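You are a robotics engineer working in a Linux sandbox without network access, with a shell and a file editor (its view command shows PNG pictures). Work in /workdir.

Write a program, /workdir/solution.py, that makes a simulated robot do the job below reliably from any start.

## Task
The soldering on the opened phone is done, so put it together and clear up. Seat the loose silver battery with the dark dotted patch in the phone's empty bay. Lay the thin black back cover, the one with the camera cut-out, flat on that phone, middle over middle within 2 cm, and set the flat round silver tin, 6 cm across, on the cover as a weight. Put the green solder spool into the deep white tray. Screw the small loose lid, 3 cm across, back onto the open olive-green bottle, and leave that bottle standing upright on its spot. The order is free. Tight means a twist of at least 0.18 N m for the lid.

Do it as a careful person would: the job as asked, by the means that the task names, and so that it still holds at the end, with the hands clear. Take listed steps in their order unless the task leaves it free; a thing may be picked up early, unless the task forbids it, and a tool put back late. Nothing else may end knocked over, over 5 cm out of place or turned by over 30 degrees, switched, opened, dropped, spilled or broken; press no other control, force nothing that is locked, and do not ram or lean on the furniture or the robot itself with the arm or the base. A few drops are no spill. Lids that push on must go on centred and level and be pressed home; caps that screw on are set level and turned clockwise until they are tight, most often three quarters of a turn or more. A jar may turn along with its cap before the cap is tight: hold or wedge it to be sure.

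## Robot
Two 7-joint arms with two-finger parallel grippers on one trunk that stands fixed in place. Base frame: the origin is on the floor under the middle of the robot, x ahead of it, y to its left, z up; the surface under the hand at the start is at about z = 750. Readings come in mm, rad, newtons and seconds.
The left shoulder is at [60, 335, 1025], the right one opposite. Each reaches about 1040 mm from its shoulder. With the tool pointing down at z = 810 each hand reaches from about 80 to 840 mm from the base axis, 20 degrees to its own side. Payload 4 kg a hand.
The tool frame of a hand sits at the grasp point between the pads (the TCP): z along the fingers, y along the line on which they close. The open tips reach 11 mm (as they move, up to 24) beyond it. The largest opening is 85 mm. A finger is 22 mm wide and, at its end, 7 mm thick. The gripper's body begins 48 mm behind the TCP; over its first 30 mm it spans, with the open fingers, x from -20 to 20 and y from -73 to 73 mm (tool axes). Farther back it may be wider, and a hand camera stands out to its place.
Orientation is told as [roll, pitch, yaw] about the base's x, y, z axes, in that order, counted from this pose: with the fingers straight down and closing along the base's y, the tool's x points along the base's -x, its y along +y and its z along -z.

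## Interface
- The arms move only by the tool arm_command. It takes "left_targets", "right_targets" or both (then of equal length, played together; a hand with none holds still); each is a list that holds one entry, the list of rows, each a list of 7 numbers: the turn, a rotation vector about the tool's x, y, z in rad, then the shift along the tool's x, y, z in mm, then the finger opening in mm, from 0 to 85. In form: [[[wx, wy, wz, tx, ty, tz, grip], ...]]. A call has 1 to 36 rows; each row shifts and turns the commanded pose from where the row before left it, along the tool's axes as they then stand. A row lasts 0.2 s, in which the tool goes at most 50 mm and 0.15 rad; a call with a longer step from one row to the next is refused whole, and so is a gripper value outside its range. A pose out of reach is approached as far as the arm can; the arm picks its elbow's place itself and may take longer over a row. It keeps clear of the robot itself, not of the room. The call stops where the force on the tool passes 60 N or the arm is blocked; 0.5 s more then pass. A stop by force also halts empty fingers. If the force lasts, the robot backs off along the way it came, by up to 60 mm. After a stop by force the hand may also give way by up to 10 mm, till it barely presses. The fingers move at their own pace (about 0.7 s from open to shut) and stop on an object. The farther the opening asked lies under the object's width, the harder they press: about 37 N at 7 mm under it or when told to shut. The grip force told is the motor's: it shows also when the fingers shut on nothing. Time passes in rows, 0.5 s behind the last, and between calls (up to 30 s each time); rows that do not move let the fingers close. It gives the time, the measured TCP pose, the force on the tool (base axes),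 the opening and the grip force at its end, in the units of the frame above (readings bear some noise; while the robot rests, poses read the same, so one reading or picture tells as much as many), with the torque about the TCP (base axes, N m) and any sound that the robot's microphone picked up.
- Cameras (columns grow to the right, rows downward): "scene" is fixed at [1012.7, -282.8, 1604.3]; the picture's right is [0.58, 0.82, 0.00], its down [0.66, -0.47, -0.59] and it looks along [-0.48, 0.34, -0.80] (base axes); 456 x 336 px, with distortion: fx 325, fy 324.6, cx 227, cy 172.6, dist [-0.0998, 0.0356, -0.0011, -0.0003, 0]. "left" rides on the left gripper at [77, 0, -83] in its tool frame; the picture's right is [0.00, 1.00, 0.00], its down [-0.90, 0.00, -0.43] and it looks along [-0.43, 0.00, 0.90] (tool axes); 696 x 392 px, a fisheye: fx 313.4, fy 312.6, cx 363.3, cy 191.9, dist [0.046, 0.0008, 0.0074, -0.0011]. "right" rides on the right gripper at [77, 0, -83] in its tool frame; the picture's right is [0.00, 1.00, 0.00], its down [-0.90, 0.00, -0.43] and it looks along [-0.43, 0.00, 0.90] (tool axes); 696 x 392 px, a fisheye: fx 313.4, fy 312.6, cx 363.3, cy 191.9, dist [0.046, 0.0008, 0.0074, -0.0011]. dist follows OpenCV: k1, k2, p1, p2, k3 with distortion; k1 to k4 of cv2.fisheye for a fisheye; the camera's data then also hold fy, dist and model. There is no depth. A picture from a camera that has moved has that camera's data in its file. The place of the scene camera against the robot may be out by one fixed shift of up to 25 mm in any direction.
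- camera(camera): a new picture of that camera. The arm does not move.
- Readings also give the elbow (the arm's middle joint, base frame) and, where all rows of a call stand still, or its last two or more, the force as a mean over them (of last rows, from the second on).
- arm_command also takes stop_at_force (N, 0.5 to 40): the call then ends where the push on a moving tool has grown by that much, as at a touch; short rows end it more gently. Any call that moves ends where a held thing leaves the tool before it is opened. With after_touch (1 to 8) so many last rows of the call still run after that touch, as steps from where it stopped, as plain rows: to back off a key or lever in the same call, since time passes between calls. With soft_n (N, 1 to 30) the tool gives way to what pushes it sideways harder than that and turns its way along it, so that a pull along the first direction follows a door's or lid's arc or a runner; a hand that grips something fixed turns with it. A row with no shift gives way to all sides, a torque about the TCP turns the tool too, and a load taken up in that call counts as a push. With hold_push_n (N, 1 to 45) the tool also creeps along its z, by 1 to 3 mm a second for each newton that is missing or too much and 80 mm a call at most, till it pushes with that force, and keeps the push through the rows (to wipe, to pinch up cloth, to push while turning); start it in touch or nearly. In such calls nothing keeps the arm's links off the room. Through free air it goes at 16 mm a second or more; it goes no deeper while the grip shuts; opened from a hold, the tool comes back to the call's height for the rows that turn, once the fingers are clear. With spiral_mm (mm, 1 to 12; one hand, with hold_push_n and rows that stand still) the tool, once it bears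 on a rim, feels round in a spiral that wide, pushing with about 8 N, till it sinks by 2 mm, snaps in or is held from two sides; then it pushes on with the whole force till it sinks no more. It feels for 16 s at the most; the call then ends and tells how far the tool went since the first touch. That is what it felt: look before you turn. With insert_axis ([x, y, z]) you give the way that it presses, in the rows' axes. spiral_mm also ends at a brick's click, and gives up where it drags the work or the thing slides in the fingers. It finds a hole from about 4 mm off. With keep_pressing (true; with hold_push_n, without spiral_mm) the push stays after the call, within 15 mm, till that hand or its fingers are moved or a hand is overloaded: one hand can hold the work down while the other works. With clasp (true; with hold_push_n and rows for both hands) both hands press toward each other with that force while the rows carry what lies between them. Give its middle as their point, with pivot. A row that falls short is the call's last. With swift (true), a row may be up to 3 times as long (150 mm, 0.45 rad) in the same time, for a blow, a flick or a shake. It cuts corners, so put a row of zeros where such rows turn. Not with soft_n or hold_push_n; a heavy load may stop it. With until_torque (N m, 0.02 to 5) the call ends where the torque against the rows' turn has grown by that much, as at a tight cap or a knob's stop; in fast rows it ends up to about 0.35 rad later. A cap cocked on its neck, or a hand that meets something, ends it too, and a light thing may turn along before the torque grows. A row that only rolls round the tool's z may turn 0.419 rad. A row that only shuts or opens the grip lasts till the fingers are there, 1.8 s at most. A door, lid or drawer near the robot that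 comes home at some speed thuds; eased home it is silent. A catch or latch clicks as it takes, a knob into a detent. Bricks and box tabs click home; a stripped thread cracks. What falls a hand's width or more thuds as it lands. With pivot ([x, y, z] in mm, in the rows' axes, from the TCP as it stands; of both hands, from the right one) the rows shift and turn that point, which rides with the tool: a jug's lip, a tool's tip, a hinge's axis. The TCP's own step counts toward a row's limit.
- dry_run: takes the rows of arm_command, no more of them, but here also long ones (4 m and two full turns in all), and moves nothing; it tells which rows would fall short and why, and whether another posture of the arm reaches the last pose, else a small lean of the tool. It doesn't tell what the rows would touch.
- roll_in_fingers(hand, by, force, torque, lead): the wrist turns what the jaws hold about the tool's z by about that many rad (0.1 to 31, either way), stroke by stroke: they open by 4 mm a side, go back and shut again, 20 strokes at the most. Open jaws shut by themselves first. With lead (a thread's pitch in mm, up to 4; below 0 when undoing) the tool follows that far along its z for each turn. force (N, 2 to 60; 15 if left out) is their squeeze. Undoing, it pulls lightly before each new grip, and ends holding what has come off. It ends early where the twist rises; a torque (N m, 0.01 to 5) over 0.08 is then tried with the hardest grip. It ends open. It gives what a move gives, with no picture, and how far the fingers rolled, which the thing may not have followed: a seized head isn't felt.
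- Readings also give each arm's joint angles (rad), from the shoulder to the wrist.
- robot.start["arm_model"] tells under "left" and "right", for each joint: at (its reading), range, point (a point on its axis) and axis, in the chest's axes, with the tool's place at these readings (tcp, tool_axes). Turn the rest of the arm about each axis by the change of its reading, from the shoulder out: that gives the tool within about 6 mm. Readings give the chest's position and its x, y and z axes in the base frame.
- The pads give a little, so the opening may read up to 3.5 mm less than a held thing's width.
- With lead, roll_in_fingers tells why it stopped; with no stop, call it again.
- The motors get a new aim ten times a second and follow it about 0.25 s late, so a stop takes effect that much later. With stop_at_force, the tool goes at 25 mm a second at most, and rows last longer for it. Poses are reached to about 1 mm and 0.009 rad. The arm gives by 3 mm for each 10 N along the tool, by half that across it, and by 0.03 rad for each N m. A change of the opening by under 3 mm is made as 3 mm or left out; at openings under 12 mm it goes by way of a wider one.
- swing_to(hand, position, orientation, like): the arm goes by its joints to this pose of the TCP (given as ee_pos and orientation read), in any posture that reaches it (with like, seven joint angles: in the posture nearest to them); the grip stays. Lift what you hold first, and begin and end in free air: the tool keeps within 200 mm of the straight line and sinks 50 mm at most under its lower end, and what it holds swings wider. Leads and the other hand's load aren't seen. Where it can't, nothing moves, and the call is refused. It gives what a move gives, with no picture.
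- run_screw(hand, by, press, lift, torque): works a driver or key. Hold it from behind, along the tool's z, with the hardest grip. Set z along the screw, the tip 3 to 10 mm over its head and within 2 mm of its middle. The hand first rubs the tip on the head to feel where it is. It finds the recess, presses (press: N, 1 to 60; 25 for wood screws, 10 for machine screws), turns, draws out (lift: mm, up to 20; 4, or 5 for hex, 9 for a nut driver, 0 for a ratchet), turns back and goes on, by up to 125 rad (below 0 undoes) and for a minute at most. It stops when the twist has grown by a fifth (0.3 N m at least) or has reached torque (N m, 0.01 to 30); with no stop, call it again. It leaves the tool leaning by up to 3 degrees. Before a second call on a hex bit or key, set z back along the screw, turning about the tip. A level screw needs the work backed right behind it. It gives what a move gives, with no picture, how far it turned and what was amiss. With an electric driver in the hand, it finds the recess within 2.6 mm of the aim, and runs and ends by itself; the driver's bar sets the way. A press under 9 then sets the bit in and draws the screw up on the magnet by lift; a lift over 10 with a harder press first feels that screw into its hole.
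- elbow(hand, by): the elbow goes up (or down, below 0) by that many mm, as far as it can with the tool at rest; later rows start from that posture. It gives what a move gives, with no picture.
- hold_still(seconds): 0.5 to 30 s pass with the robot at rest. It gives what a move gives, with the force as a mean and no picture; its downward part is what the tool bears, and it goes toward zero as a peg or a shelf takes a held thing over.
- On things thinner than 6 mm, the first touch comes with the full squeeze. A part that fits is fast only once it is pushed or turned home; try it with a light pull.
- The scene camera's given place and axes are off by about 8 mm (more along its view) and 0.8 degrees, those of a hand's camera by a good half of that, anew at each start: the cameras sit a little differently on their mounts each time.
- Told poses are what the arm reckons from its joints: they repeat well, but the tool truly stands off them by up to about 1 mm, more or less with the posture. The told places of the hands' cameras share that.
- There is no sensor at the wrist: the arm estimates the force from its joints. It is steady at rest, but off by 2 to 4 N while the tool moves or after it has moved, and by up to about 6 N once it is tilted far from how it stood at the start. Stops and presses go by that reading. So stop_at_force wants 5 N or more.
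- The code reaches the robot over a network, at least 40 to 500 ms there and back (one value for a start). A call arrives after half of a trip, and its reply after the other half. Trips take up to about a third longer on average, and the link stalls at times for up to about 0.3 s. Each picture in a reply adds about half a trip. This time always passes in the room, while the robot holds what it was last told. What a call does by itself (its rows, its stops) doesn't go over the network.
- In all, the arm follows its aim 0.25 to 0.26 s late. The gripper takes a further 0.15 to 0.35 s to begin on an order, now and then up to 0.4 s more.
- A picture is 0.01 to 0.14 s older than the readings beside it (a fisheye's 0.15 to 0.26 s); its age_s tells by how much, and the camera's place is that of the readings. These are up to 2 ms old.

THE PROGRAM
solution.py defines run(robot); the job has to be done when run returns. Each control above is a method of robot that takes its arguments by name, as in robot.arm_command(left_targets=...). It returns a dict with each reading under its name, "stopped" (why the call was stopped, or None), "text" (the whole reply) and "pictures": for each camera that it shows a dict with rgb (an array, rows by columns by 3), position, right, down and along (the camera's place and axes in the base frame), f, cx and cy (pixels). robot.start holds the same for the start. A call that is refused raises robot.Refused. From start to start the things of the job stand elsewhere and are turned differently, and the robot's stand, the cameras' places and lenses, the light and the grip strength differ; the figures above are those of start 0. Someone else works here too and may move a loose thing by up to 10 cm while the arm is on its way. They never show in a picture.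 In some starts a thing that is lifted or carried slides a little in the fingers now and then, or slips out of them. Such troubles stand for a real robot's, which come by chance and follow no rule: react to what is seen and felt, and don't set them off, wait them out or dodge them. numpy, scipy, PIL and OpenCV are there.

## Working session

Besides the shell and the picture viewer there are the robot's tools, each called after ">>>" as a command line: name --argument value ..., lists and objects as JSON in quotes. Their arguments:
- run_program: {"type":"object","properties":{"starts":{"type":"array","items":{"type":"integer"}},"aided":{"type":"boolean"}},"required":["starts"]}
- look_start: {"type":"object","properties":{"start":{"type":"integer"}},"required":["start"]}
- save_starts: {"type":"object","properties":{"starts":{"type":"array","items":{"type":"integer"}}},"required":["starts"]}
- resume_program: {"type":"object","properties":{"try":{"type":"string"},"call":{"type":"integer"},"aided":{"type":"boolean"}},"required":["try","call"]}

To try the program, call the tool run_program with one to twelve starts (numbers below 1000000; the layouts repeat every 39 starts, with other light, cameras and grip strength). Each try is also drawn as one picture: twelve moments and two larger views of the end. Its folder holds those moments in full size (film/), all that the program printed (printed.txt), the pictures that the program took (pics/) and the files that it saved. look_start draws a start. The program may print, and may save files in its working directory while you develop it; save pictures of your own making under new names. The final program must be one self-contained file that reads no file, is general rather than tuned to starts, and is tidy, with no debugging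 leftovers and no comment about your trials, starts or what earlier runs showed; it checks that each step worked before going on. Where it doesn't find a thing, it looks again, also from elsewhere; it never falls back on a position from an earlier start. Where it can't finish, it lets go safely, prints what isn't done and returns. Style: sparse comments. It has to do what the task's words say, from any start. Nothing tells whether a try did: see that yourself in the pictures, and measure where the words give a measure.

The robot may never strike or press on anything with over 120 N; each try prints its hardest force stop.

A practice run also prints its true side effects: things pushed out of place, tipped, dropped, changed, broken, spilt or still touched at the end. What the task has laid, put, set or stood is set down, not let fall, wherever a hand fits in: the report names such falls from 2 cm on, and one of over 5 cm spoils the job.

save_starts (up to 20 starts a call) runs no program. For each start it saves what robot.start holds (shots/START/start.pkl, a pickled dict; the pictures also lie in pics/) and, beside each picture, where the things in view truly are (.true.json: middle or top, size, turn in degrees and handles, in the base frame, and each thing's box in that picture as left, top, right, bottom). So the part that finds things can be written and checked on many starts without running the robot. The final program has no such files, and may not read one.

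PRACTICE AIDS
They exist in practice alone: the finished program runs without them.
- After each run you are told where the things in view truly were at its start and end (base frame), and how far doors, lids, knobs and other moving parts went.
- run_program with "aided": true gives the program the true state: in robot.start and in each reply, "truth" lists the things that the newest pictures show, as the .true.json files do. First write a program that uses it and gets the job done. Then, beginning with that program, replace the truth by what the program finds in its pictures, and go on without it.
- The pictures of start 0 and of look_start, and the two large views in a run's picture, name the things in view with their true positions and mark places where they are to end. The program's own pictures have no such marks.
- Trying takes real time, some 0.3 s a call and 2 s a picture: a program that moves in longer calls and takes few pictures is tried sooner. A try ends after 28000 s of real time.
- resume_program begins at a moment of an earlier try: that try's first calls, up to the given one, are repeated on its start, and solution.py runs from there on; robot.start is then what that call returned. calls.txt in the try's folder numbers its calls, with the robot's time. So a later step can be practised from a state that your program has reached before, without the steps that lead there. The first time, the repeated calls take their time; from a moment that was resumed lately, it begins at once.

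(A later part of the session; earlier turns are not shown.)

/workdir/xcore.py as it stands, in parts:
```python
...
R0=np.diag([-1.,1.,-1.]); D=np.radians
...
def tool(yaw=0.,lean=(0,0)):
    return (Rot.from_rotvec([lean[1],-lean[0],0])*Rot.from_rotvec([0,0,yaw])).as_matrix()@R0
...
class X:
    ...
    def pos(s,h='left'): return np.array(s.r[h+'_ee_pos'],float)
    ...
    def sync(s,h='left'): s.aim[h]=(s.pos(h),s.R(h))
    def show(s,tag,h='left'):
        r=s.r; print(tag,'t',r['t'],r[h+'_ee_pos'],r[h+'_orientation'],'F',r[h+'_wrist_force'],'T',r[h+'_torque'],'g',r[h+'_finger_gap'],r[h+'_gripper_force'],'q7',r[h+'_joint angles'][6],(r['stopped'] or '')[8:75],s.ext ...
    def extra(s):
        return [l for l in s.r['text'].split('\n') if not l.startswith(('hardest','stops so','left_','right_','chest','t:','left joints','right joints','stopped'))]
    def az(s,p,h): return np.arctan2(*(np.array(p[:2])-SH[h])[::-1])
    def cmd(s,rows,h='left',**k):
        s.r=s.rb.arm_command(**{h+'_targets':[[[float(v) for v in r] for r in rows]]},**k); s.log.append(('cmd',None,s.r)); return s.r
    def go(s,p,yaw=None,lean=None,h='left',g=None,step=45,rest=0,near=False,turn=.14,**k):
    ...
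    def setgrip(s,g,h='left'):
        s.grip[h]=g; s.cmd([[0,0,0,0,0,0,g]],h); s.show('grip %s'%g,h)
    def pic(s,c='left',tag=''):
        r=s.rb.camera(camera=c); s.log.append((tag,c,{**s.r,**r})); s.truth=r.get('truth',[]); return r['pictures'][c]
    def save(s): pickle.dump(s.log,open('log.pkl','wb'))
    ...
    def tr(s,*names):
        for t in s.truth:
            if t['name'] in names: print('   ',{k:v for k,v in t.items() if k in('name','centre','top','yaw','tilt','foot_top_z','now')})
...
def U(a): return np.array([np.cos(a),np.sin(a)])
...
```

View /workdir/v/a.png

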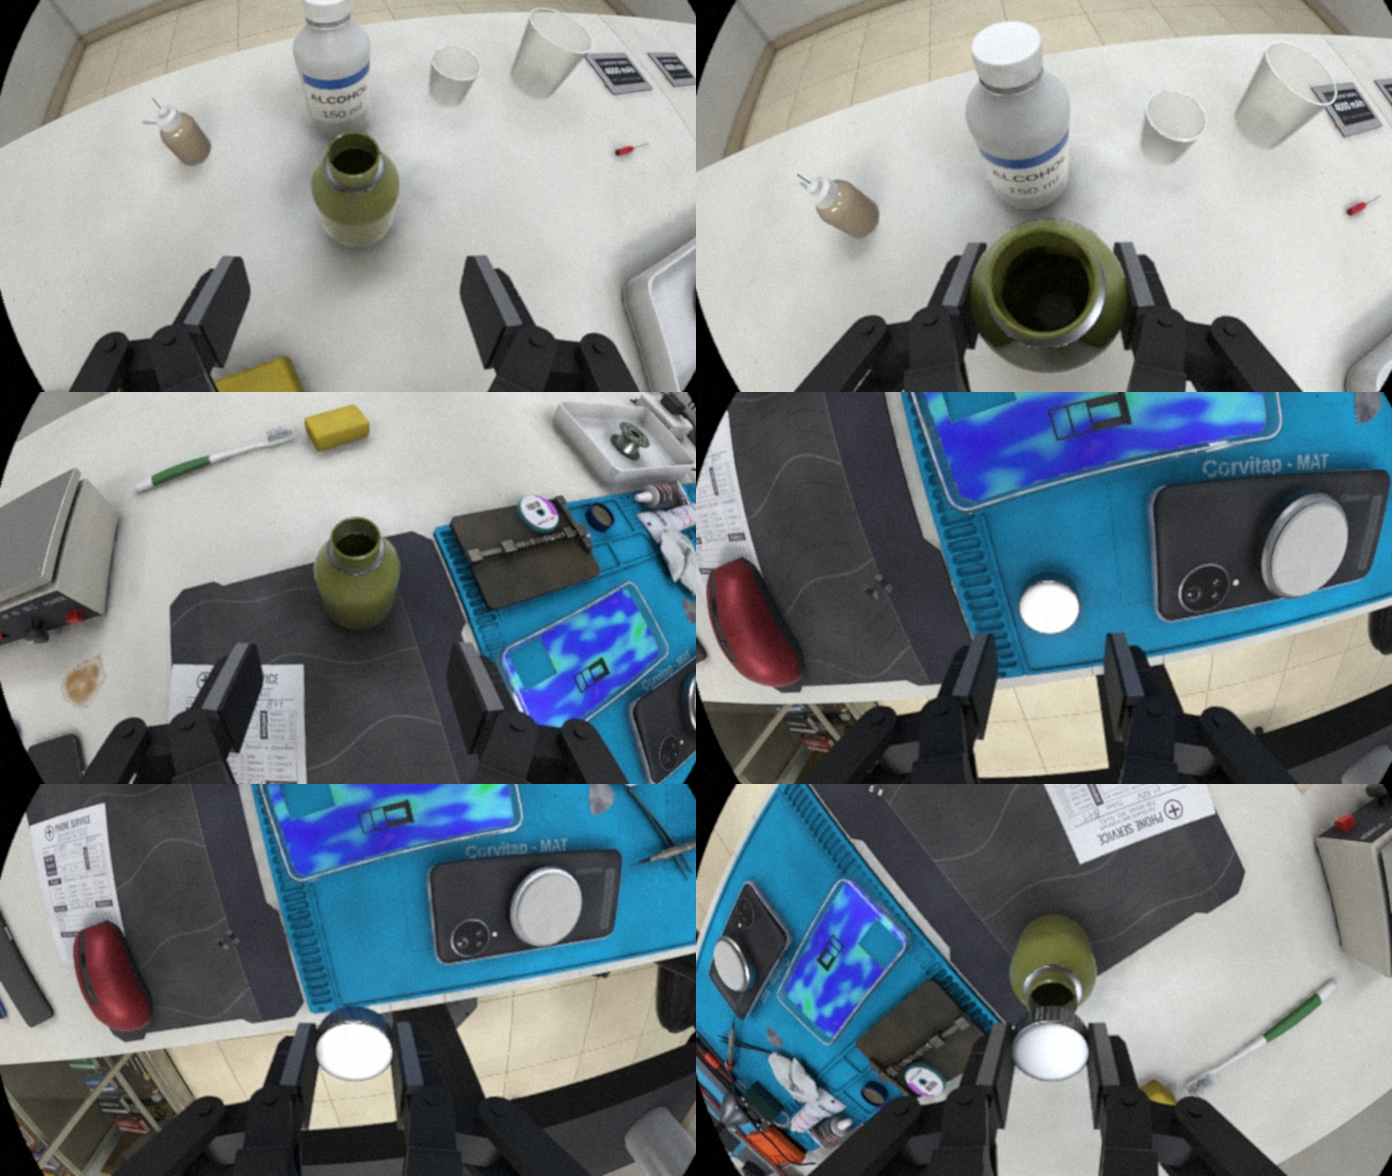

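```bash
cd /workdir && cat > e6.py <<'E'
def run(robot):
    x=X(robot); x.grip={'left':0,'right':30}
    B=np.array([660.5,225.5])
    x.aim['left']=(np.r_[660,226,890.],tool(D(325)))
    x.go([*B,870]); x.go([*B,850],step=2,stop_at_force=6); z0=x.pos()[2]
    x.cmd([[0,0,0,0,0,0,0]]*3+[[0,0,.167,0,0,0,0]]*24,hold_push_n=18); x.show('turn')
    x.cmd([[0,0,0,0,0,0,44]]); x.show('open')
    x.cmd([[0,0,0,0,0,-15,44]]); x.show('up'); x.sync()
    x.go([*B,900],D(248),(0,0),rest=2); x.pic('left','a'); x.tr('lid','flux bottle')
    a=x.az(B,'right'); t=D(72); ax=np.r_[U(a)*np.sin(t),-np.cos(t)]; G=np.r_[B,794]-ax*4
    x.go([620,10,1150],a+np.pi,U(a)*D(62),h='right',g=85); print(x.r['right_elbow'],x.r['right_joint angles'])
    x.go(G-ax*70+[0,0,60],a+np.pi,U(a)*t,h='right'); print(x.r['right_elbow'],x.r['right_joint angles'])
    x.go(G-ax*70,h='right',rest=2); x.pic('right','b'); x.pic('scene','b')
    x.go(G,h='right',step=15); x.setgrip(30,'right'); x.pic('right','c'); x.tr('lid','flux bottle'); print(x.r['right_elbow'],x.r['right_joint angles'])
    x.go([*B,z0-7],step=10,rest=2); x.pic('left','d'); x.pic('scene','d'); x.setgrip(0)
    x.save()
E
cat xcore.py e6.py > solution.py
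```

```text
(no output)
```

>>> resume_program --try "007_start21" --call 96 --aided true

```text
start 21: the program ran to its end; ended at 179 s after 19 calls; force stops 0; side effects: flux bottle was pushed out of place; case is still touched; flux bottle is still touched; flux bottle/cap is still touched; picture: runs/008_start21/film.png
truly, at the start (base frame, mm): phone battery middle [660.0, 226.0, 754.0], turned -86.0 degrees; phone battery bay top [474.0, -55.0, 755.0], turned -90.0 degrees; back cover middle [600.0, 53.0, 765.0], turned -85.0 degrees; opened phone middle [474.0, -37.0, 756.0], turned -90.0 degrees; alcohol pad tin middle [893.0, -59.0, 757.0], turned -160.0 degrees; solder spool middle [582.0, 247.0, 765.0], turned -2.0 degrees; white tray top [779.0, -183.0, 753.0], turned -90.0 degrees; flux bottle middle [959.0, 107.0, 791.0], turned 71.0 degrees; lamp head middle [521.0, -280.0, 1115.0], turned to -0.0 degrees (shut 0.0, open 50.0); secondary mouse button middle [505.0, 309.0, 771.0], turned to -0.0 degrees (shut 0.0, open 2.0); primary mouse button middle [506.0, 343.0, 771.0], turned to -0.0 degrees (shut 0.0, open 2.0); computer mouse middle [476.0, 326.0, 771.0], turned -91.0 degrees; mouse pad middle [556.0, 265.0, 751.0], turned -90.0 degrees; job sheet middle [564.0, 340.0, 752.0], its own corners [[505.0, 405.0, 750.0], [485.0, 302.0, 752.0], [622.0, 274.0, 752.0], [643.0, 377.0, 752.0]], 100% lying open; gooseneck lamp middle [561.0, -331.0, 947.0], turned -90.0 degrees; precision screwdriver middle [509.0, -183.0, 762.0], turned 15.0 degrees
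truly, at the end (base frame, mm): phone battery bay top [474.0, -55.0, 755.0], turned -90.0 degrees; back cover middle [476.0, -37.0, 764.0], turned -90.0 degrees; opened phone middle [474.0, -37.0, 756.0], turned -90.0 degrees; alcohol pad tin middle [475.0, -39.0, 772.0], turned 131.0 degrees; solder spool middle [779.0, -184.0, 767.0], turned 57.0 degrees; white tray top [779.0, -183.0, 753.0], turned -90.0 degrees; flux bottle middle [662.0, 225.0, 810.0], turned -153.0 degrees; lid middle [665.0, 227.0, 850.0], turned -23.0 degrees; mouse pad middle [556.0, 265.0, 751.0], turned -90.0 degrees; board holder middle [665.0, 74.0, 764.0], turned -90.0 degrees; job sheet middle [564.0, 340.0, 752.0], its own corners [[505.0, 405.0, 750.0], [485.0, 302.0, 752.0], [622.0, 274.0, 752.0], [643.0, 377.0, 752.0]], 100% lying open; connector bracket middle [487.0, 192.0, 753.0], turned 25.0 degrees; desolder wick reel middle [692.0, 50.0, 766.0], turned -80.0 degrees; connector bracket middle [483.0, 204.0, 753.0], turned -140.0 degrees; secondary mouse button middle [506.0, 309.0, 771.0], turned to -0.0 degrees (shut 0.0, open 2.0); mouse wheel middle [504.0, 326.0, 777.0], turned to -0.0 degrees (shut 0.0, open 360.0)
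truly, parts that move: lamp head turns from 0 (shut) to 50 (open) degrees: -0 at the start, -0 to -0 on the way, -0 at the end; secondary mouse button turns from 0 (shut) to 2 (open) degrees: -0 at the start, -0 to -0 on the way, -0 at the end; primary mouse button turns from 0 (shut) to 2 (open) degrees: -0 at the start, -0 to -0 on the way, -0 at the end; holder jaw slides from 0 (shut) to 35 (open) mm: -0 at the start, -0 to -0 on the way, -0 at the end; tweezers leg turns from 0 (shut) to 4 (open) degrees: -0 at the start, -0 to -0 on the way, -0 at the end; mouse wheel turns from 0 (shut) to 360 (open) degrees: -0 at the start, -0 to -0 on the way, -0 at the end
[]
go [660.5 225.5 850. ] e [ 0.8 -0.8  6.9] t 149.1 [661.3, 224.7, 856.9] [-0.003, 0.007, -0.614] F [-0.7, -0.5, 0.9] T [0.22, -0.3, -0.21] g 31.3 32.9 q7 -2.349 in row 10 (left hand): the force on the tool changed by as much as  []
turn t 156.3 [663.9, 223.6, 853.9] [-0.003, 0.002, 1.662] F [-3.9, 1.3, 19.4] T [-0.15, -0.04, -0.14] g 31.3 33.0 q7 1.176  []
open t 158.1 [664.0, 224.4, 853.5] [-0.003, 0.007, 1.665] F [0.1, -0.4, 0.2] T [0.22, -0.18, -0.27] g 44.4 0.0 q7 1.178  []
up t 159.0 [661.2, 224.3, 855.9] [0.003, -0.004, 1.663] F [0.6, -1.3, 0.0] T [0.55, -0.11, -0.2] g 44.4 0.1 q7 1.173  []
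go [660.5 225.5 900. ] e [-0.4  0.2 -0.3] t 164.0 [660.1, 225.7, 899.7] [0.004, 0.0, -1.96] F [-0.1, -0.9, -2.5] T [0.17, -0.1, -0.11] g 31.6 33.2 q7 -1.183  []
    {'name': 'flux bottle', 'centre': [660.0, 227.0, 835.0], 'yaw': -154.0, 'tilt': 2, 'foot_top_z': [793.0, 877.0]}
    {'name': 'lid', 'centre': [660.0, 226.0, 875.0], 'yaw': -23.0, 'tilt': 2, 'foot_top_z': [869.0, 881.0]}
go [ 620.   10. 1150.] e [-0.2  0.   0. ] t 166.6 [619.8, 10.0, 1150.0] [0.012, 1.082, -2.379] F [1.3, 2.0, -0.4] T [-0.13, -0.21, -0.06] g 85.3 0.1 q7 0.613  []
[200.9, -364.9, 1419.9] [-0.194, 0.365, -0.805, 1.74, -0.298, 0.091, 0.613]
go [609.1 177.5 876.9] e [0.1 0.3 1.1] t 169.6 [609.2, 177.8, 878.0] [0.009, 1.253, -2.38] F [2.4, 1.1, -0.3] T [-0.09, -0.21, 0.16] g 85.3 0.1 q7 0.67  []
[418.2, -221.1, 1217.0] [0.314, 1.105, -0.674, 1.812, -0.127, -0.927, 0.67]
go [609.1 177.5 816.9] e [ 0.2 -0.1  0.8] t 171.1 [609.3, 177.4, 817.7] [0.009, 1.253, -2.38] F [2.6, 1.4, 0.0] T [0.01, -0.09, 0.21] g 85.3 0.1 q7 0.641  []
go [657.7 222.9 795.2] e [ 0.5 -0.1  0.6] t 173.3 [658.2, 222.8, 795.8] [0.011, 1.253, -2.38] F [2.0, 2.6, 0.0] T [-0.21, -0.23, -0.07] g 85.3 0.1 q7 0.66  []
grip 30 t 174.8 [657.4, 223.5, 796.1] [-0.004, 1.258, -2.391] F [-0.5, 1.9, -0.8] T [-0.04, -0.22, 0.15] g 51.3 33.1 q7 0.654  []
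    {'name': 'flux bottle', 'centre': [661.0, 226.0, 835.0], 'yaw': -153.0, 'tilt': 1, 'foot_top_z': [793.0, 877.0]}
    {'name': 'lid', 'centre': [662.0, 225.0, 875.0], 'yaw': -22.0, 'tilt': 1, 'foot_top_z': [869.0, 881.0]}
[440.1, -183.9, 1129.2] [0.384, 1.328, -0.63, 1.508, -0.031, -0.846, 0.654]
go [660.5 225.5 849.9] e [ 4.7  1.8 24.1] t 177.2 [665.2, 227.3, 874.0] [0.009, 0.003, -1.951] F [-0.9, 0.3, 34.1] T [0.5, 0.36, -0.15] g 31.6 32.5 q7 -1.183  []
grip 0 t 178.5 [665.0, 227.0, 873.9] [0.009, 0.002, -1.951] F [-1.1, 0.0, 33.9] T [0.48, 0.37, -0.16] g 31.6 32.3 q7 -1.183  []
```

View /workdir/runs/008_start21/film.png

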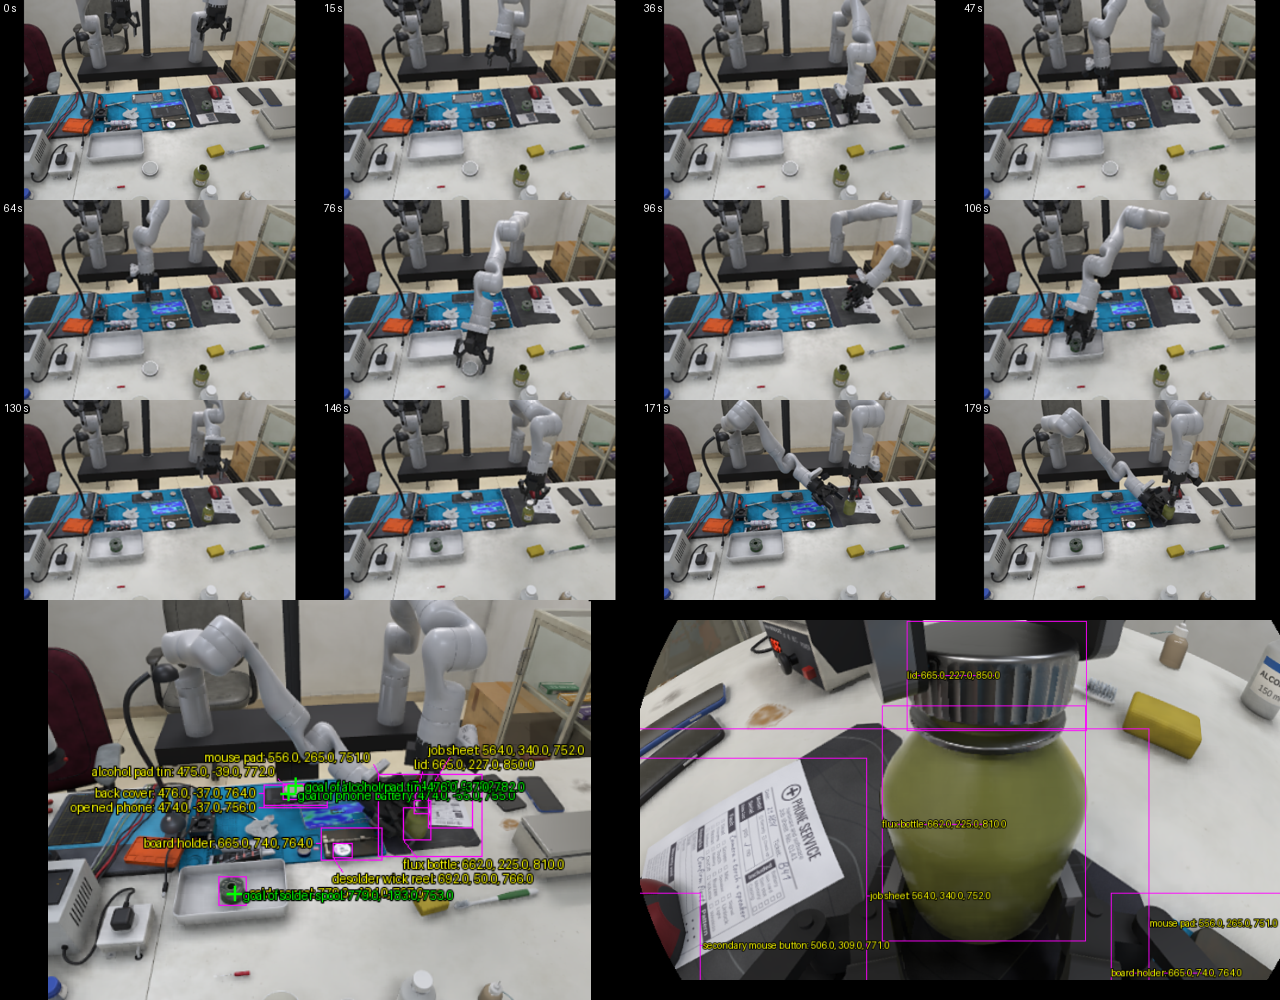

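```bash
cd /workdir && cat > e6.py <<'E'
def run(robot):
    x=X(robot); x.grip={'left':0,'right':30}
    B=np.array([660.5,225.5])
    x.aim['left']=(np.r_[660,226,890.],tool(D(325)))
    x.go([*B,870]); x.go([*B,850],step=2,stop_at_force=6); z0=x.pos()[2]
    x.cmd([[0,0,0,0,0,0,0]]*3+[[0,0,.167,0,0,0,0]]*24,hold_push_n=18); x.show('turn')
    x.setgrip(50)
    x.cmd([[0,0,0,0,0,-15,50]]); x.show('up'); x.sync()
    x.go([*B,890]);x.go([*B,890],D(248),(0,0),rest=2,turn=.3 if 0 else .14); x.pic('left','a'); x.tr('lid','flux bottle')
    a=x.az(B,'right'); t=D(72); ax=np.r_[U(a)*np.sin(t),-np.cos(t)]; G=np.r_[B,795]-ax*7
    R=tool(a+np.pi,U(a)*t)
    x.r=robot.swing_to(hand='right',position=list(G-ax*100+[0,0,130]),orientation=list(Rot.from_matrix(R@R0).as_euler('xyz')),like=[a,.6,0,1.9,0,-.6,0]); x.show('swing','right'); x.sync('right')
    print(x.r['right_elbow'],x.r['right_joint angles'])
    x.go(G-ax*70,a+np.pi,U(a)*t,h='right',g=85,rest=2); x.pic('right','b'); x.pic('scene','b')
    x.go(G,h='right',step=15); x.setgrip(30,'right'); x.pic('right','c'); x.tr('lid','flux bottle'); print(x.r['right_elbow'],x.r['right_joint angles'])
    x.go([*B,z0-5],step=10,rest=2); x.pic('left','d'); x.pic('scene','d'); x.setgrip(0)
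    x.save()
E
cat xcore.py e6.py > solution.py
```

```text
(no output)
```

>>> resume_program --try "007_start21" --call 96 --aided true

```text
start 21: the program ran to its end; ended at 179 s after 19 calls; force stops 0; side effects: flux bottle was pushed out of place; flux bottle is still touched; flux bottle/cap is still touched; picture: runs/009_start21/film.png
truly, at the start (base frame, mm): phone battery middle [660.0, 226.0, 754.0], turned -86.0 degrees; phone battery bay top [474.0, -55.0, 755.0], turned -90.0 degrees; back cover middle [600.0, 53.0, 765.0], turned -85.0 degrees; opened phone middle [474.0, -37.0, 756.0], turned -90.0 degrees; alcohol pad tin middle [893.0, -59.0, 757.0], turned -160.0 degrees; solder spool middle [582.0, 247.0, 765.0], turned -2.0 degrees; white tray top [779.0, -183.0, 753.0], turned -90.0 degrees; flux bottle middle [959.0, 107.0, 791.0], turned 71.0 degrees; lamp head middle [521.0, -280.0, 1115.0], turned to -0.0 degrees (shut 0.0, open 50.0); secondary mouse button middle [505.0, 309.0, 771.0], turned to -0.0 degrees (shut 0.0, open 2.0); primary mouse button middle [506.0, 343.0, 771.0], turned to -0.0 degrees (shut 0.0, open 2.0); computer mouse middle [476.0, 326.0, 771.0], turned -91.0 degrees; mouse pad middle [556.0, 265.0, 751.0], turned -90.0 degrees; job sheet middle [564.0, 340.0, 752.0], its own corners [[505.0, 405.0, 750.0], [485.0, 302.0, 752.0], [622.0, 274.0, 752.0], [643.0, 377.0, 752.0]], 100% lying open; gooseneck lamp middle [561.0, -331.0, 947.0], turned -90.0 degrees; precision screwdriver middle [509.0, -183.0, 762.0], turned 15.0 degrees
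truly, at the end (base frame, mm): phone battery bay top [474.0, -55.0, 755.0], turned -90.0 degrees; back cover middle [476.0, -37.0, 764.0], turned -90.0 degrees; opened phone middle [474.0, -37.0, 756.0], turned -90.0 degrees; alcohol pad tin middle [475.0, -38.0, 772.0], turned 131.0 degrees; solder spool middle [779.0, -184.0, 767.0], turned 57.0 degrees; white tray top [779.0, -183.0, 753.0], turned -90.0 degrees; flux bottle middle [662.0, 226.0, 793.0], turned 69.0 degrees; lid middle [662.0, 226.0, 833.0], turned -163.0 degrees; mouse pad middle [556.0, 265.0, 751.0], turned -90.0 degrees; board holder middle [665.0, 74.0, 764.0], turned -90.0 degrees; job sheet middle [564.0, 340.0, 752.0], its own corners [[505.0, 405.0, 750.0], [485.0, 302.0, 752.0], [622.0, 274.0, 752.0], [643.0, 377.0, 752.0]], 100% lying open; secondary mouse button middle [505.0, 309.0, 771.0], turned to -0.0 degrees (shut 0.0, open 2.0); desolder wick reel middle [693.0, 50.0, 766.0], turned -80.0 degrees; connector bracket middle [487.0, 192.0, 753.0], turned 25.0 degrees; connector bracket middle [483.0, 204.0, 753.0], turned -140.0 degrees; mouse wheel middle [504.0, 326.0, 777.0], turned to -0.0 degrees (shut 0.0, open 360.0)
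truly, parts that move: lamp head turns from 0 (shut) to 50 (open) degrees: -0 at the start, -0 to -0 on the way, -0 at the end; secondary mouse button turns from 0 (shut) to 2 (open) degrees: -0 at the start, -0 to -0 on the way, -0 at the end; primary mouse button turns from 0 (shut) to 2 (open) degrees: -0 at the start, -0 to -0 on the way, -0 at the end; mouse wheel turns from 0 (shut) to 360 (open) degrees: -0 at the start, -0 to -0 on the way, -0 at the end
5] t 146.4 [661.8, 224.4, 869.5] [-0.004, 0.005, -0.614] F [0.1, 0.0, 1.0] T [0.18, -0.21, -0.18] g 31.3 32.9 q7 -2.356  []
go [660.5 225.5 850. ] e [ 1.1 -1.1 11. ] t 148.7 [661.6, 224.4, 861.0] [-0.003, 0.008, -0.615] F [-0.8, -0.9, 1.8] T [0.29, -0.24, -0.24] g 31.3 32.7 q7 -2.353 in row 8 (left hand): the force on the tool changed by as much as w []
turn t 155.9 [663.9, 223.8, 853.7] [0.0, 0.005, 1.665] F [-2.8, -0.4, 18.2] T [-0.06, 0.09, -0.08] g 31.3 33.1 q7 1.176  []
grip 50 t 157.8 [664.6, 224.0, 853.0] [0.0, 0.005, 1.665] F [0.6, -0.6, -0.5] T [0.12, -0.18, -0.08] g 50.5 0.1 q7 1.178  []
up t 158.6 [660.9, 223.9, 855.2] [0.007, -0.003, 1.665] F [0.8, -1.2, 0.2] T [0.28, -0.17, -0.09] g 50.5 0.1 q7 1.173  []
go [660.5 225.5 890. ] e [ 0.2  1.  -0.3] t 159.4 [660.7, 226.5, 889.7] [0.005, -0.005, 1.665] F [0.6, -0.7, -1.0] T [0.4, -0.25, -0.11] g 49.9 0.1 q7 1.183  []
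go [660.5 225.5 890. ] e [ 0.2  0.5 -0.2] t 164.5 [660.7, 226.0, 889.8] [0.007, 0.0, -1.96] F [-1.0, 0.1, -0.7] T [0.14, -0.3, -0.03] g 50.5 0.0 q7 -1.183  []
    {'name': 'flux bottle', 'centre': [664.0, 224.0, 793.0], 'yaw': 68.0, 'tilt': 0, 'foot_top_z': [752.0, 835.0]}
    {'name': 'lid', 'centre': [664.0, 224.0, 833.0], 'yaw': -164.0, 'tilt': 0, 'foot_top_z': [828.0, 839.0]}
swing t 168.8 [585.5, 156.1, 958.1] [0.003, 1.253, -2.384] F [2.5, 2.0, -0.1] T [-0.04, -0.28, 0.03] g 30.4 0.0 q7 0.005  []
[275.0, -145.9, 1336.1] [0.728, 0.738, -0.016, 1.946, 0.016, -0.796, 0.005]
go [607.  175.5 818.8] e [0.7 0.2 0.2] t 170.6 [607.7, 175.7, 819.0] [0.003, 1.262, -2.391] F [2.3, 2.3, -0.3] T [-0.13, -0.01, -0.01] g 85.3 0.1 q7 0.012  []
go [655.6 221.  797.2] e [ 1.4  0.1 -0.7] t 172.7 [657.0, 221.1, 796.5] [0.003, 1.262, -2.391] F [0.6, 2.2, 0.1] T [-0.27, -0.25, -0.03] g 85.3 0.0 q7 0.01  []
grip 30 t 174.6 [657.0, 221.2, 797.4] [0.005, 1.262, -2.389] F [1.0, 1.8, 0.6] T [-0.23, -0.25, 0.0] g 51.6 32.5 q7 0.01  []
    {'name': 'flux bottle', 'centre': [663.0, 226.0, 793.0], 'yaw': 69.0, 'tilt': 0, 'foot_top_z': [752.0, 835.0]}
    {'name': 'lid', 'centre': [663.0, 226.0, 833.0], 'yaw': -164.0, 'tilt': 0, 'foot_top_z': [828.0, 839.0]}
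[354.1, -71.1, 1179.0] [0.735, 1.196, -0.012, 1.532, 0.005, -0.85, 0.01]
go [660.5 225.5 856. ] e [ 0.4  0.1 -0.6] t 176.7 [660.9, 225.6, 855.4] [0.007, 0.0, -1.96] F [-0.3, -0.4, 0.8] T [0.16, -0.21, -0.03] g 50.5 0.1 q7 -1.173  []
grip 0 t 178.5 [661.4, 225.9, 855.9] [0.009, 0.002, -1.96] F [1.6, -0.6, 0.5] T [0.14, -0.24, -0.04] g 31.6 32.9 q7 -1.173  []
```

```bash
cd /workdir && tail -2 runs/009_start21/calls.txt; cat > e7.py <<'E'
def run(robot):
    x=X(robot); x.grip={'left':0,'right':30}
    def rep(tag):
        r=x.r; print(tag,r['left_ee_pos'],r['left_orientation'][2],'TL',r['left_torque'][2],'TR',r['right_torque'][2],'F',r['left_wrist_force'],'roll',r['right_orientation'],r['stopped'],x.extra(),[ (t['name'],t['yaw'],t['centre'][2]) for t in r.get('truth',[]) if t['name'] in('lid','flux bottle')])
    rep('0')
    for i in range(13):
        x.cmd([[0,0,.1,0,0,0,0]]+[[0,0,0,0,0,0,0]]*3); 
        if i>=5 and i%2==0: x.r={**x.r,**robot.camera(camera='right')}
        rep(i)
E
cat xcore.py e7.py > solution.py
```

```text
114 177.0 s camera
115 178.5 s arm_command
```

>>> resume_program --try "009_start21" --call 115 --aided true

```text
start 21: the program ran to its end; ended at 198 s after 17 calls; force stops 0; side effects: flux bottle was pushed out of place; flux bottle is still touched; flux bottle/cap is still touched; picture: runs/010_start21/film.png
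truly, at the start (base frame, mm): phone battery middle [660.0, 226.0, 754.0], turned -86.0 degrees; phone battery bay top [474.0, -55.0, 755.0], turned -90.0 degrees; back cover middle [600.0, 53.0, 765.0], turned -85.0 degrees; opened phone middle [474.0, -37.0, 756.0], turned -90.0 degrees; alcohol pad tin middle [893.0, -59.0, 757.0], turned -160.0 degrees; solder spool middle [582.0, 247.0, 765.0], turned -2.0 degrees; white tray top [779.0, -183.0, 753.0], turned -90.0 degrees; flux bottle middle [959.0, 107.0, 791.0], turned 71.0 degrees; lamp head middle [521.0, -280.0, 1115.0], turned to -0.0 degrees (shut 0.0, open 50.0); secondary mouse button middle [505.0, 309.0, 771.0], turned to -0.0 degrees (shut 0.0, open 2.0); primary mouse button middle [506.0, 343.0, 771.0], turned to -0.0 degrees (shut 0.0, open 2.0); computer mouse middle [476.0, 326.0, 771.0], turned -91.0 degrees; mouse pad middle [556.0, 265.0, 751.0], turned -90.0 degrees; job sheet middle [564.0, 340.0, 752.0], its own corners [[505.0, 405.0, 750.0], [485.0, 302.0, 752.0], [622.0, 274.0, 752.0], [643.0, 377.0, 752.0]], 100% lying open; gooseneck lamp middle [561.0, -331.0, 947.0], turned -90.0 degrees; precision screwdriver middle [509.0, -183.0, 762.0], turned 15.0 degrees
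truly, at the end (base frame, mm): phone battery bay top [474.0, -55.0, 755.0], turned -90.0 degrees; back cover middle [476.0, -37.0, 764.0], turned -90.0 degrees; opened phone middle [474.0, -37.0, 756.0], turned -90.0 degrees; alcohol pad tin middle [475.0, -38.0, 772.0], turned 131.0 degrees; solder spool middle [779.0, -184.0, 767.0], turned 57.0 degrees; white tray top [779.0, -183.0, 753.0], turned -90.0 degrees; flux bottle middle [659.0, 225.0, 794.0], turned 58.0 degrees; lid middle [659.0, 226.0, 833.0], turned 140.0 degrees; mouse pad middle [556.0, 265.0, 751.0], turned -90.0 degrees; job sheet middle [564.0, 340.0, 752.0], its own corners [[505.0, 405.0, 750.0], [485.0, 302.0, 752.0], [622.0, 274.0, 752.0], [643.0, 377.0, 752.0]], 100% lying open; board holder middle [665.0, 74.0, 764.0], turned -90.0 degrees; secondary mouse button middle [505.0, 309.0, 771.0], turned to -0.0 degrees (shut 0.0, open 2.0); connector bracket middle [487.0, 192.0, 753.0], turned 25.0 degrees; desolder wick reel middle [693.0, 50.0, 766.0], turned -80.0 degrees; connector bracket middle [483.0, 204.0, 753.0], turned -140.0 degrees; mouse wheel middle [504.0, 326.0, 777.0], turned to -0.0 degrees (shut 0.0, open 360.0)
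truly, parts that move: lamp head turns from 0 (shut) to 50 (open) degrees: -0 at the start, -0 to -0 on the way, -0 at the end; secondary mouse button turns from 0 (shut) to 2 (open) degrees: -0 at the start, -0 to -0 on the way, -0 at the end; primary mouse button turns from 0 (shut) to 2 (open) degrees: -0 at the start, -0 to -0 on the way, -0 at the end; mouse wheel turns from 0 (shut) to 360 (open) degrees: -0 at the start, -0 to -0 on the way, -0 at the end; holder jaw slides from 0 (shut) to 35 (open) mm: -0 at the start, -0 to -0 on the way, -0 at the end
0 [661.5, 225.7, 856.1] -1.96 TL -0.04 TR -0.03 F [1.6, -0.6, 0.5] roll [0.007, 1.264, -2.388] None [] [('flux bottle', 69.0, 793.0), ('lid', -163.0, 833.0)]
0 [661.6, 225.6, 856.0] -2.053 TL -0.05 TR -0.02 F [0.5, -0.1, -0.2] roll [0.002, 1.262, -2.393] None [] [('flux bottle', 69.0, 793.0), ('lid', -169.0, 833.0)]
1 [661.7, 225.6, 856.0] -2.154 TL -0.11 TR -0.03 F [1.0, 0.2, 0.2] roll [-0.002, 1.262, -2.396] None [] [('flux bottle', 69.0, 794.0), ('lid', -175.0, 833.0)]
2 [661.6, 225.6, 855.9] -2.257 TL -0.1 TR -0.04 F [-0.4, 0.2, -0.2] roll [0.0, 1.262, -2.394] None [] [('flux bottle', 69.0, 793.0), ('lid', 179.0, 833.0)]
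3 [661.6, 225.6, 855.8] -2.353 TL -0.13 TR -0.09 F [-0.4, -0.7, 1.0] roll [0.002, 1.262, -2.394] None [] [('flux bottle', 68.0, 793.0), ('lid', 174.0, 833.0)]
4 [661.6, 225.6, 855.8] -2.449 TL 0.04 TR -0.19 F [0.4, -1.1, 0.6] roll [0.001, 1.262, -2.396] None [] [('flux bottle', 68.0, 793.0), ('lid', 168.0, 833.0)]
5 [661.6, 225.6, 855.7] -2.55 TL 0.12 TR -0.23 F [-0.9, -0.8, -0.8] roll [0.001, 1.262, -2.398] None [] [('flux bottle', 68.0, 793.0), ('lid', 163.0, 833.0)]
6 [661.6, 225.7, 855.6] -2.651 TL 0.14 TR -0.33 F [-0.4, -0.3, -0.4] roll [0.004, 1.262, -2.402] None ['taken'] [('flux bottle', 68.0, 793.0), ('lid', 157.0, 833.0)]
7 [661.6, 225.7, 855.6] -2.745 TL 0.06 TR -0.34 F [-0.4, -0.4, -0.5] roll [0.0, 1.264, -2.403] None [] [('flux bottle', 68.0, 794.0), ('lid', 152.0, 833.0)]
8 [661.0, 225.2, 855.3] -2.838 TL 0.34 TR -0.38 F [-0.8, -3.2, 0.3] roll [0.009, 1.26, -2.403] None ['taken'] [('flux bottle', 64.0, 794.0), ('lid', 147.0, 833.0)]
9 [660.1, 224.3, 855.4] -2.945 TL 0.36 TR -0.28 F [-3.2, -4.5, 0.0] roll [0.003, 1.263, -2.405] None [] [('flux bottle', 58.0, 794.0), ('lid', 141.0, 833.0)]
10 [660.8, 225.1, 855.7] -3.038 TL 0.55 TR -0.54 F [-0.7, -4.1, -0.3] roll [0.01, 1.26, -2.405] None ['taken'] [('flux bottle', 57.0, 794.0), ('lid', 140.0, 833.0)]
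11 [661.5, 225.4, 855.7] -3.138 TL 0.72 TR -0.43 F [0.1, -3.8, 0.2] roll [0.012, 1.26, -2.401] None [] [('flux bottle', 57.0, 794.0), ('lid', 140.0, 833.0)]
12 [662.1, 225.4, 855.6] 3.044 TL 0.55 TR -0.47 F [-0.8, -3.6, -0.6] roll [0.016, 1.26, -2.393] None ['taken'] [('flux bottle', 58.0, 794.0), ('lid', 140.0, 833.0)]
```

```bash
cd /workdir && cat > e7.py <<'E'
def run(robot):
    x=X(robot); x.grip={'left':0,'right':30}
    def rep(tag):
        r=x.r; print(tag,r['t'],r['left_ee_pos'],r['left_orientation'][2],'TL',r['left_torque'][2],'TR',r['right_torque'][2],'F',r['left_wrist_force'],r['left_finger_gap'],r['stopped'],x.extra(),[ (t['name'],t['yaw'],t['centre'][2]) for t in r.get('truth',[]) if t['name'] in('lid','flux bottle')])
    rep('0')
    for i in range(3):
        x.r=robot.roll_in_fingers(hand='left',by=1.5,force=20,torque=0.3,lead=3); rep(i); print([k for k in x.r if not k.startswith(('left','right'))])
E
cat xcore.py e7.py > solution.py
```

```text
(no output)
```

>>> resume_program --try "009_start21" --call 115 --aided true

```text
start 21: the program ran to its end; ended at 217 s after 3 calls; force stops 0; side effects: flux bottle was pushed out of place; flux bottle is still touched; picture: runs/011_start21/film.png
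truly, at the start (base frame, mm): phone battery middle [660.0, 226.0, 754.0], turned -86.0 degrees; phone battery bay top [474.0, -55.0, 755.0], turned -90.0 degrees; back cover middle [600.0, 53.0, 765.0], turned -85.0 degrees; opened phone middle [474.0, -37.0, 756.0], turned -90.0 degrees; alcohol pad tin middle [893.0, -59.0, 757.0], turned -160.0 degrees; solder spool middle [582.0, 247.0, 765.0], turned -2.0 degrees; white tray top [779.0, -183.0, 753.0], turned -90.0 degrees; flux bottle middle [959.0, 107.0, 791.0], turned 71.0 degrees; lamp head middle [521.0, -280.0, 1115.0], turned to -0.0 degrees (shut 0.0, open 50.0); secondary mouse button middle [505.0, 309.0, 771.0], turned to -0.0 degrees (shut 0.0, open 2.0); primary mouse button middle [506.0, 343.0, 771.0], turned to -0.0 degrees (shut 0.0, open 2.0); computer mouse middle [476.0, 326.0, 771.0], turned -91.0 degrees; mouse pad middle [556.0, 265.0, 751.0], turned -90.0 degrees; job sheet middle [564.0, 340.0, 752.0], its own corners [[505.0, 405.0, 750.0], [485.0, 302.0, 752.0], [622.0, 274.0, 752.0], [643.0, 377.0, 752.0]], 100% lying open; gooseneck lamp middle [561.0, -331.0, 947.0], turned -90.0 degrees; precision screwdriver middle [509.0, -183.0, 762.0], turned 15.0 degrees
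truly, at the end (base frame, mm): phone battery bay top [474.0, -55.0, 755.0], turned -90.0 degrees; back cover middle [476.0, -37.0, 764.0], turned -90.0 degrees; opened phone middle [474.0, -37.0, 756.0], turned -90.0 degrees; alcohol pad tin middle [475.0, -38.0, 772.0], turned 131.0 degrees; solder spool middle [779.0, -184.0, 767.0], turned 57.0 degrees; white tray top [779.0, -183.0, 753.0], turned -90.0 degrees; flux bottle middle [662.0, 225.0, 793.0], turned 66.0 degrees; lid middle [662.0, 225.0, 833.0], turned 150.0 degrees; mouse pad middle [556.0, 265.0, 751.0], turned -90.0 degrees; board holder middle [665.0, 74.0, 764.0], turned -90.0 degrees; job sheet middle [564.0, 340.0, 752.0], its own corners [[505.0, 405.0, 750.0], [485.0, 302.0, 752.0], [622.0, 274.0, 752.0], [643.0, 377.0, 752.0]], 100% lying open; secondary mouse button middle [505.0, 309.0, 771.0], turned to -0.0 degrees (shut 0.0, open 2.0); desolder wick reel middle [693.0, 50.0, 766.0], turned -80.0 degrees; connector bracket middle [487.0, 192.0, 753.0], turned 25.0 degrees; connector bracket middle [483.0, 204.0, 753.0], turned -140.0 degrees; mouse wheel middle [504.0, 326.0, 777.0], turned to -0.0 degrees (shut 0.0, open 360.0)
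truly, parts that move: lamp head turns from 0 (shut) to 50 (open) degrees: -0 at the start, -0 to -0 on the way, -0 at the end; secondary mouse button turns from 0 (shut) to 2 (open) degrees: -0 at the start, -0 to -0 on the way, -0 at the end; primary mouse button turns from 0 (shut) to 2 (open) degrees: -0 at the start, -0 to -0 on the way, -0 at the end; mouse wheel turns from 0 (shut) to 360 (open) degrees: -0 at the start, -0 to -0 on the way, -0 at the end
0 178.5 [661.5, 225.7, 856.1] -1.96 TL -0.04 TR -0.03 F [1.6, -0.6, 0.5] 31.6 None [] [('flux bottle', 69.0, 793.0), ('lid', -163.0, 833.0)]
0 191.9 [661.6, 225.6, 855.4] -2.171 TL -0.11 TR 0.02 F [-0.6, -0.7, -0.2] 47.3 the twist at the wrist rose to the torque asked for ['fingers rolled: 0.541', 'strokes: 2'] [('flux bottle', 69.0, 793.0), ('lid', 153.0, 833.0)]
['stopped', 'text', 't', 'chest position', 'chest axes', 'fingers rolled', 'strokes', 'truth', 'pictures']
1 204.8 [661.7, 225.3, 855.8] -2.257 TL -0.12 TR 0.08 F [-0.1, -0.1, 0.2] 47.3 the twist at the wrist rose to the torque asked for ['fingers rolled: 0.035', 'strokes: 2'] [('flux bottle', 68.0, 793.0), ('lid', 152.0, 833.0)]
['stopped', 'text', 't', 'chest position', 'chest axes', 'fingers rolled', 'strokes', 'truth', 'pictures']
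2 217.1 [661.2, 225.1, 856.2] -2.337 TL -0.15 TR 0.25 F [0.8, -1.1, -1.2] 47.3 the twist at the wrist rose to the torque asked for ['fingers rolled: 0.035', 'strokes: 2'] [('flux bottle', 66.0, 793.0), ('lid', 150.0, 833.0)]
['stopped', 'text', 't', 'chest position', 'chest axes', 'fingers rolled', 'strokes', 'truth', 'pictures']
```

```bash
cd /workdir && grep -n camera runs/007_start21/calls.txt | head -12 | tr '\n' ';'; grep -n "go \[660\|go \[474\|grip" runs/007_start21/printed.txt | head -14 | cut -c1-170; cat > e8.py <<'E'
def run(robot):
    x=X(robot); x.grip={'left':73,'right':30}
    B=[660,226]; H=np.array([474,-55.])
    x.aim['left']=(np.r_[660,226,810.],tool(D(94)))
    x.show=lambda tag,h='left': print(tag[:12],x.r['t'],x.r['left_ee_pos'],x.r['left_orientation'],'F',x.r['left_wrist_force'],x.r['left_finger_gap'],x.r['left_gripper_force'],x.r['stopped'],x.extra())
    x.go([*B,775]); x.go([*B,760],step=2,stop_at_force=6)
    x.go([*B,x.pos()[2]+4.8]); x.setgrip(56)
    x.go([*B,800],step=10); x.go([*H,800],D(90))
    for o in [(0,0),(1.5,2),(-2,-1.5),(0,-2.5)]:
        x.go([*(H+o),785]); x.go([*(H+o),770],step=1,stop_at_force=6)
        x.cmd([[0,0,0,0,0,0,56]]*2,hold_push_n=10,spiral_mm=4); x.show('spiral')
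        x.cmd([[0,0,0,0,0,-15,56]]); x.sync(); x.go([*H,790],D(90),(0,0),rest=2);  x.pic('left','batover'); x.tr('phone battery','opened phone')
    x.save()
E
cat xcore.py e8.py > solution.py
```

```text
3:3 7.8 s camera;4:4 8.0 s camera;6:6 11.3 s camera;8:8 15.3 s camera;10:10 17.4 s camera;12:12 19.8 s camera;14:14 24.5 s camera;16:16 30.1 s camera;24:24 41.0 s camera;28:28 46.7 s camera;30:30 48.8 s camera;36:36 57.0 s camera;9:go [660. 226. 810.] e [ 0.5  0.5 -0.4] t 30.0 [660.5, 226.5, 809.6] [0.004, 0.002, 1.643] F [-1.0, -0.8, 0.3] T [0.15, -0.34, -0.15] g 73.1 0.1 q7 1.244  []
10:go [660. 226. 780.] e [-0.1  0.4 -0.6] t 31.2 [659.9, 226.4, 779.4] [0.004, 0.0, 1.643] F [0.7, 0.6, -1.3] T [-0.08, -0.23, -0.07] g 73.1 0.0 q7 1.239  []
11:go [660. 226. 760.] e [0.4 0.3 6.9] t 33.1 [660.4, 226.3, 766.9] [0.002, 0.0, 1.643] F [-0.1, -1.0, 1.7] T [0.23, -0.24, -0.04] g 73.1 0.0 q7 1.237 in row 6 (left hand
12:go [660.  226.  771.2] e [0.3 0.5 0.2] t 34.0 [660.3, 226.5, 771.4] [0.002, 0.002, 1.643] F [-0.1, -0.5, -1.2] T [0.18, -0.16, -0.06] g 73.1 0.0 q7 1.237  []
13:grip 56 t 36.0 [660.0, 226.5, 771.4] [0.002, 0.0, 1.643] F [0.0, -0.3, -1.4] T [0.19, -0.18, -0.09] g 64.7 32.0 q7 1.237  []
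14:go [660. 226. 810.] e [ 0.3  0.9 -0.1] t 37.4 [660.3, 226.9, 809.9] [0.002, 0.002, 1.643] F [0.1, -0.2, -2.1] T [0.12, -0.22, -0.09] g 64.7 32.8 q7 1.243  []
15:go [474. -55. 810.] e [ 1.2  0.3 -1.2] t 39.6 [475.2, -54.7, 808.8] [-0.002, -0.002, 1.574] F [0.2, -1.1, -1.6] T [0.33, -0.29, -0.16] g 64.7 32.3 q7 0.71  []
16:go [474. -55. 785.] e [ 0.2  0.4 -0.2] t 40.9 [474.2, -54.6, 784.8] [0.0, 0.0, 1.573] F [0.2, -0.8, -1.8] T [0.18, -0.28, -0.28] g 64.7 32.4 q7 0.707  []
18:go [474. -55. 770.] e [ 0.7 -0.4  9.1] t 43.6 [474.7, -55.4, 779.1] [-0.002, 0.0, 1.573] F [-0.4, -0.2, 1.2] T [0.15, -0.26, -0.09] g 64.7 32.2 q7 0.705 in row 9 (left
19:grip 72 t 45.3 [474.7, -55.4, 779.1] [-0.002, 0.0, 1.573] F [0.1, -0.2, 0.5] T [0.13, -0.23, -0.11] g 71.9 0.2 q7 0.705  []
20:go [474. -55. 810.] e [ 0.7  0.3 -0.1] t 46.6 [474.7, -54.7, 809.9] [-0.002, 0.0, 1.573] F [1.0, -1.4, -0.1] T [0.39, -0.16, -0.12] g 71.9 0.0 q7 0.71  []
26:grip 70 t 55.0 [600.7, 53.5, 776.8] [-0.003, -0.002, 1.662] F [0.3, -0.4, -0.1] T [0.2, -0.11, -0.07] g 73.9 12.6 q7 0.906  []
31:go [474. -37. 810.] e [ 0.8  0.3 -0.5] t 58.5 [474.8, -36.7, 809.5] [-0.003, 0.0, 1.576] F [1.2, -0.8, -0.7] T [0.39, -0.13, -0.16] g 73.9 12.9 q7 0.714  []
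32:go [474. -37. 790.] e [ 0.5  0.5 -0.5] t 59.8 [474.5, -36.5, 789.5] [0.0, 0.002, 1.576] F [0.3, -1.0, -0.1] T [0.31, -0.15, -0.28] g 73.9 12.5 q7 0.712  []
```

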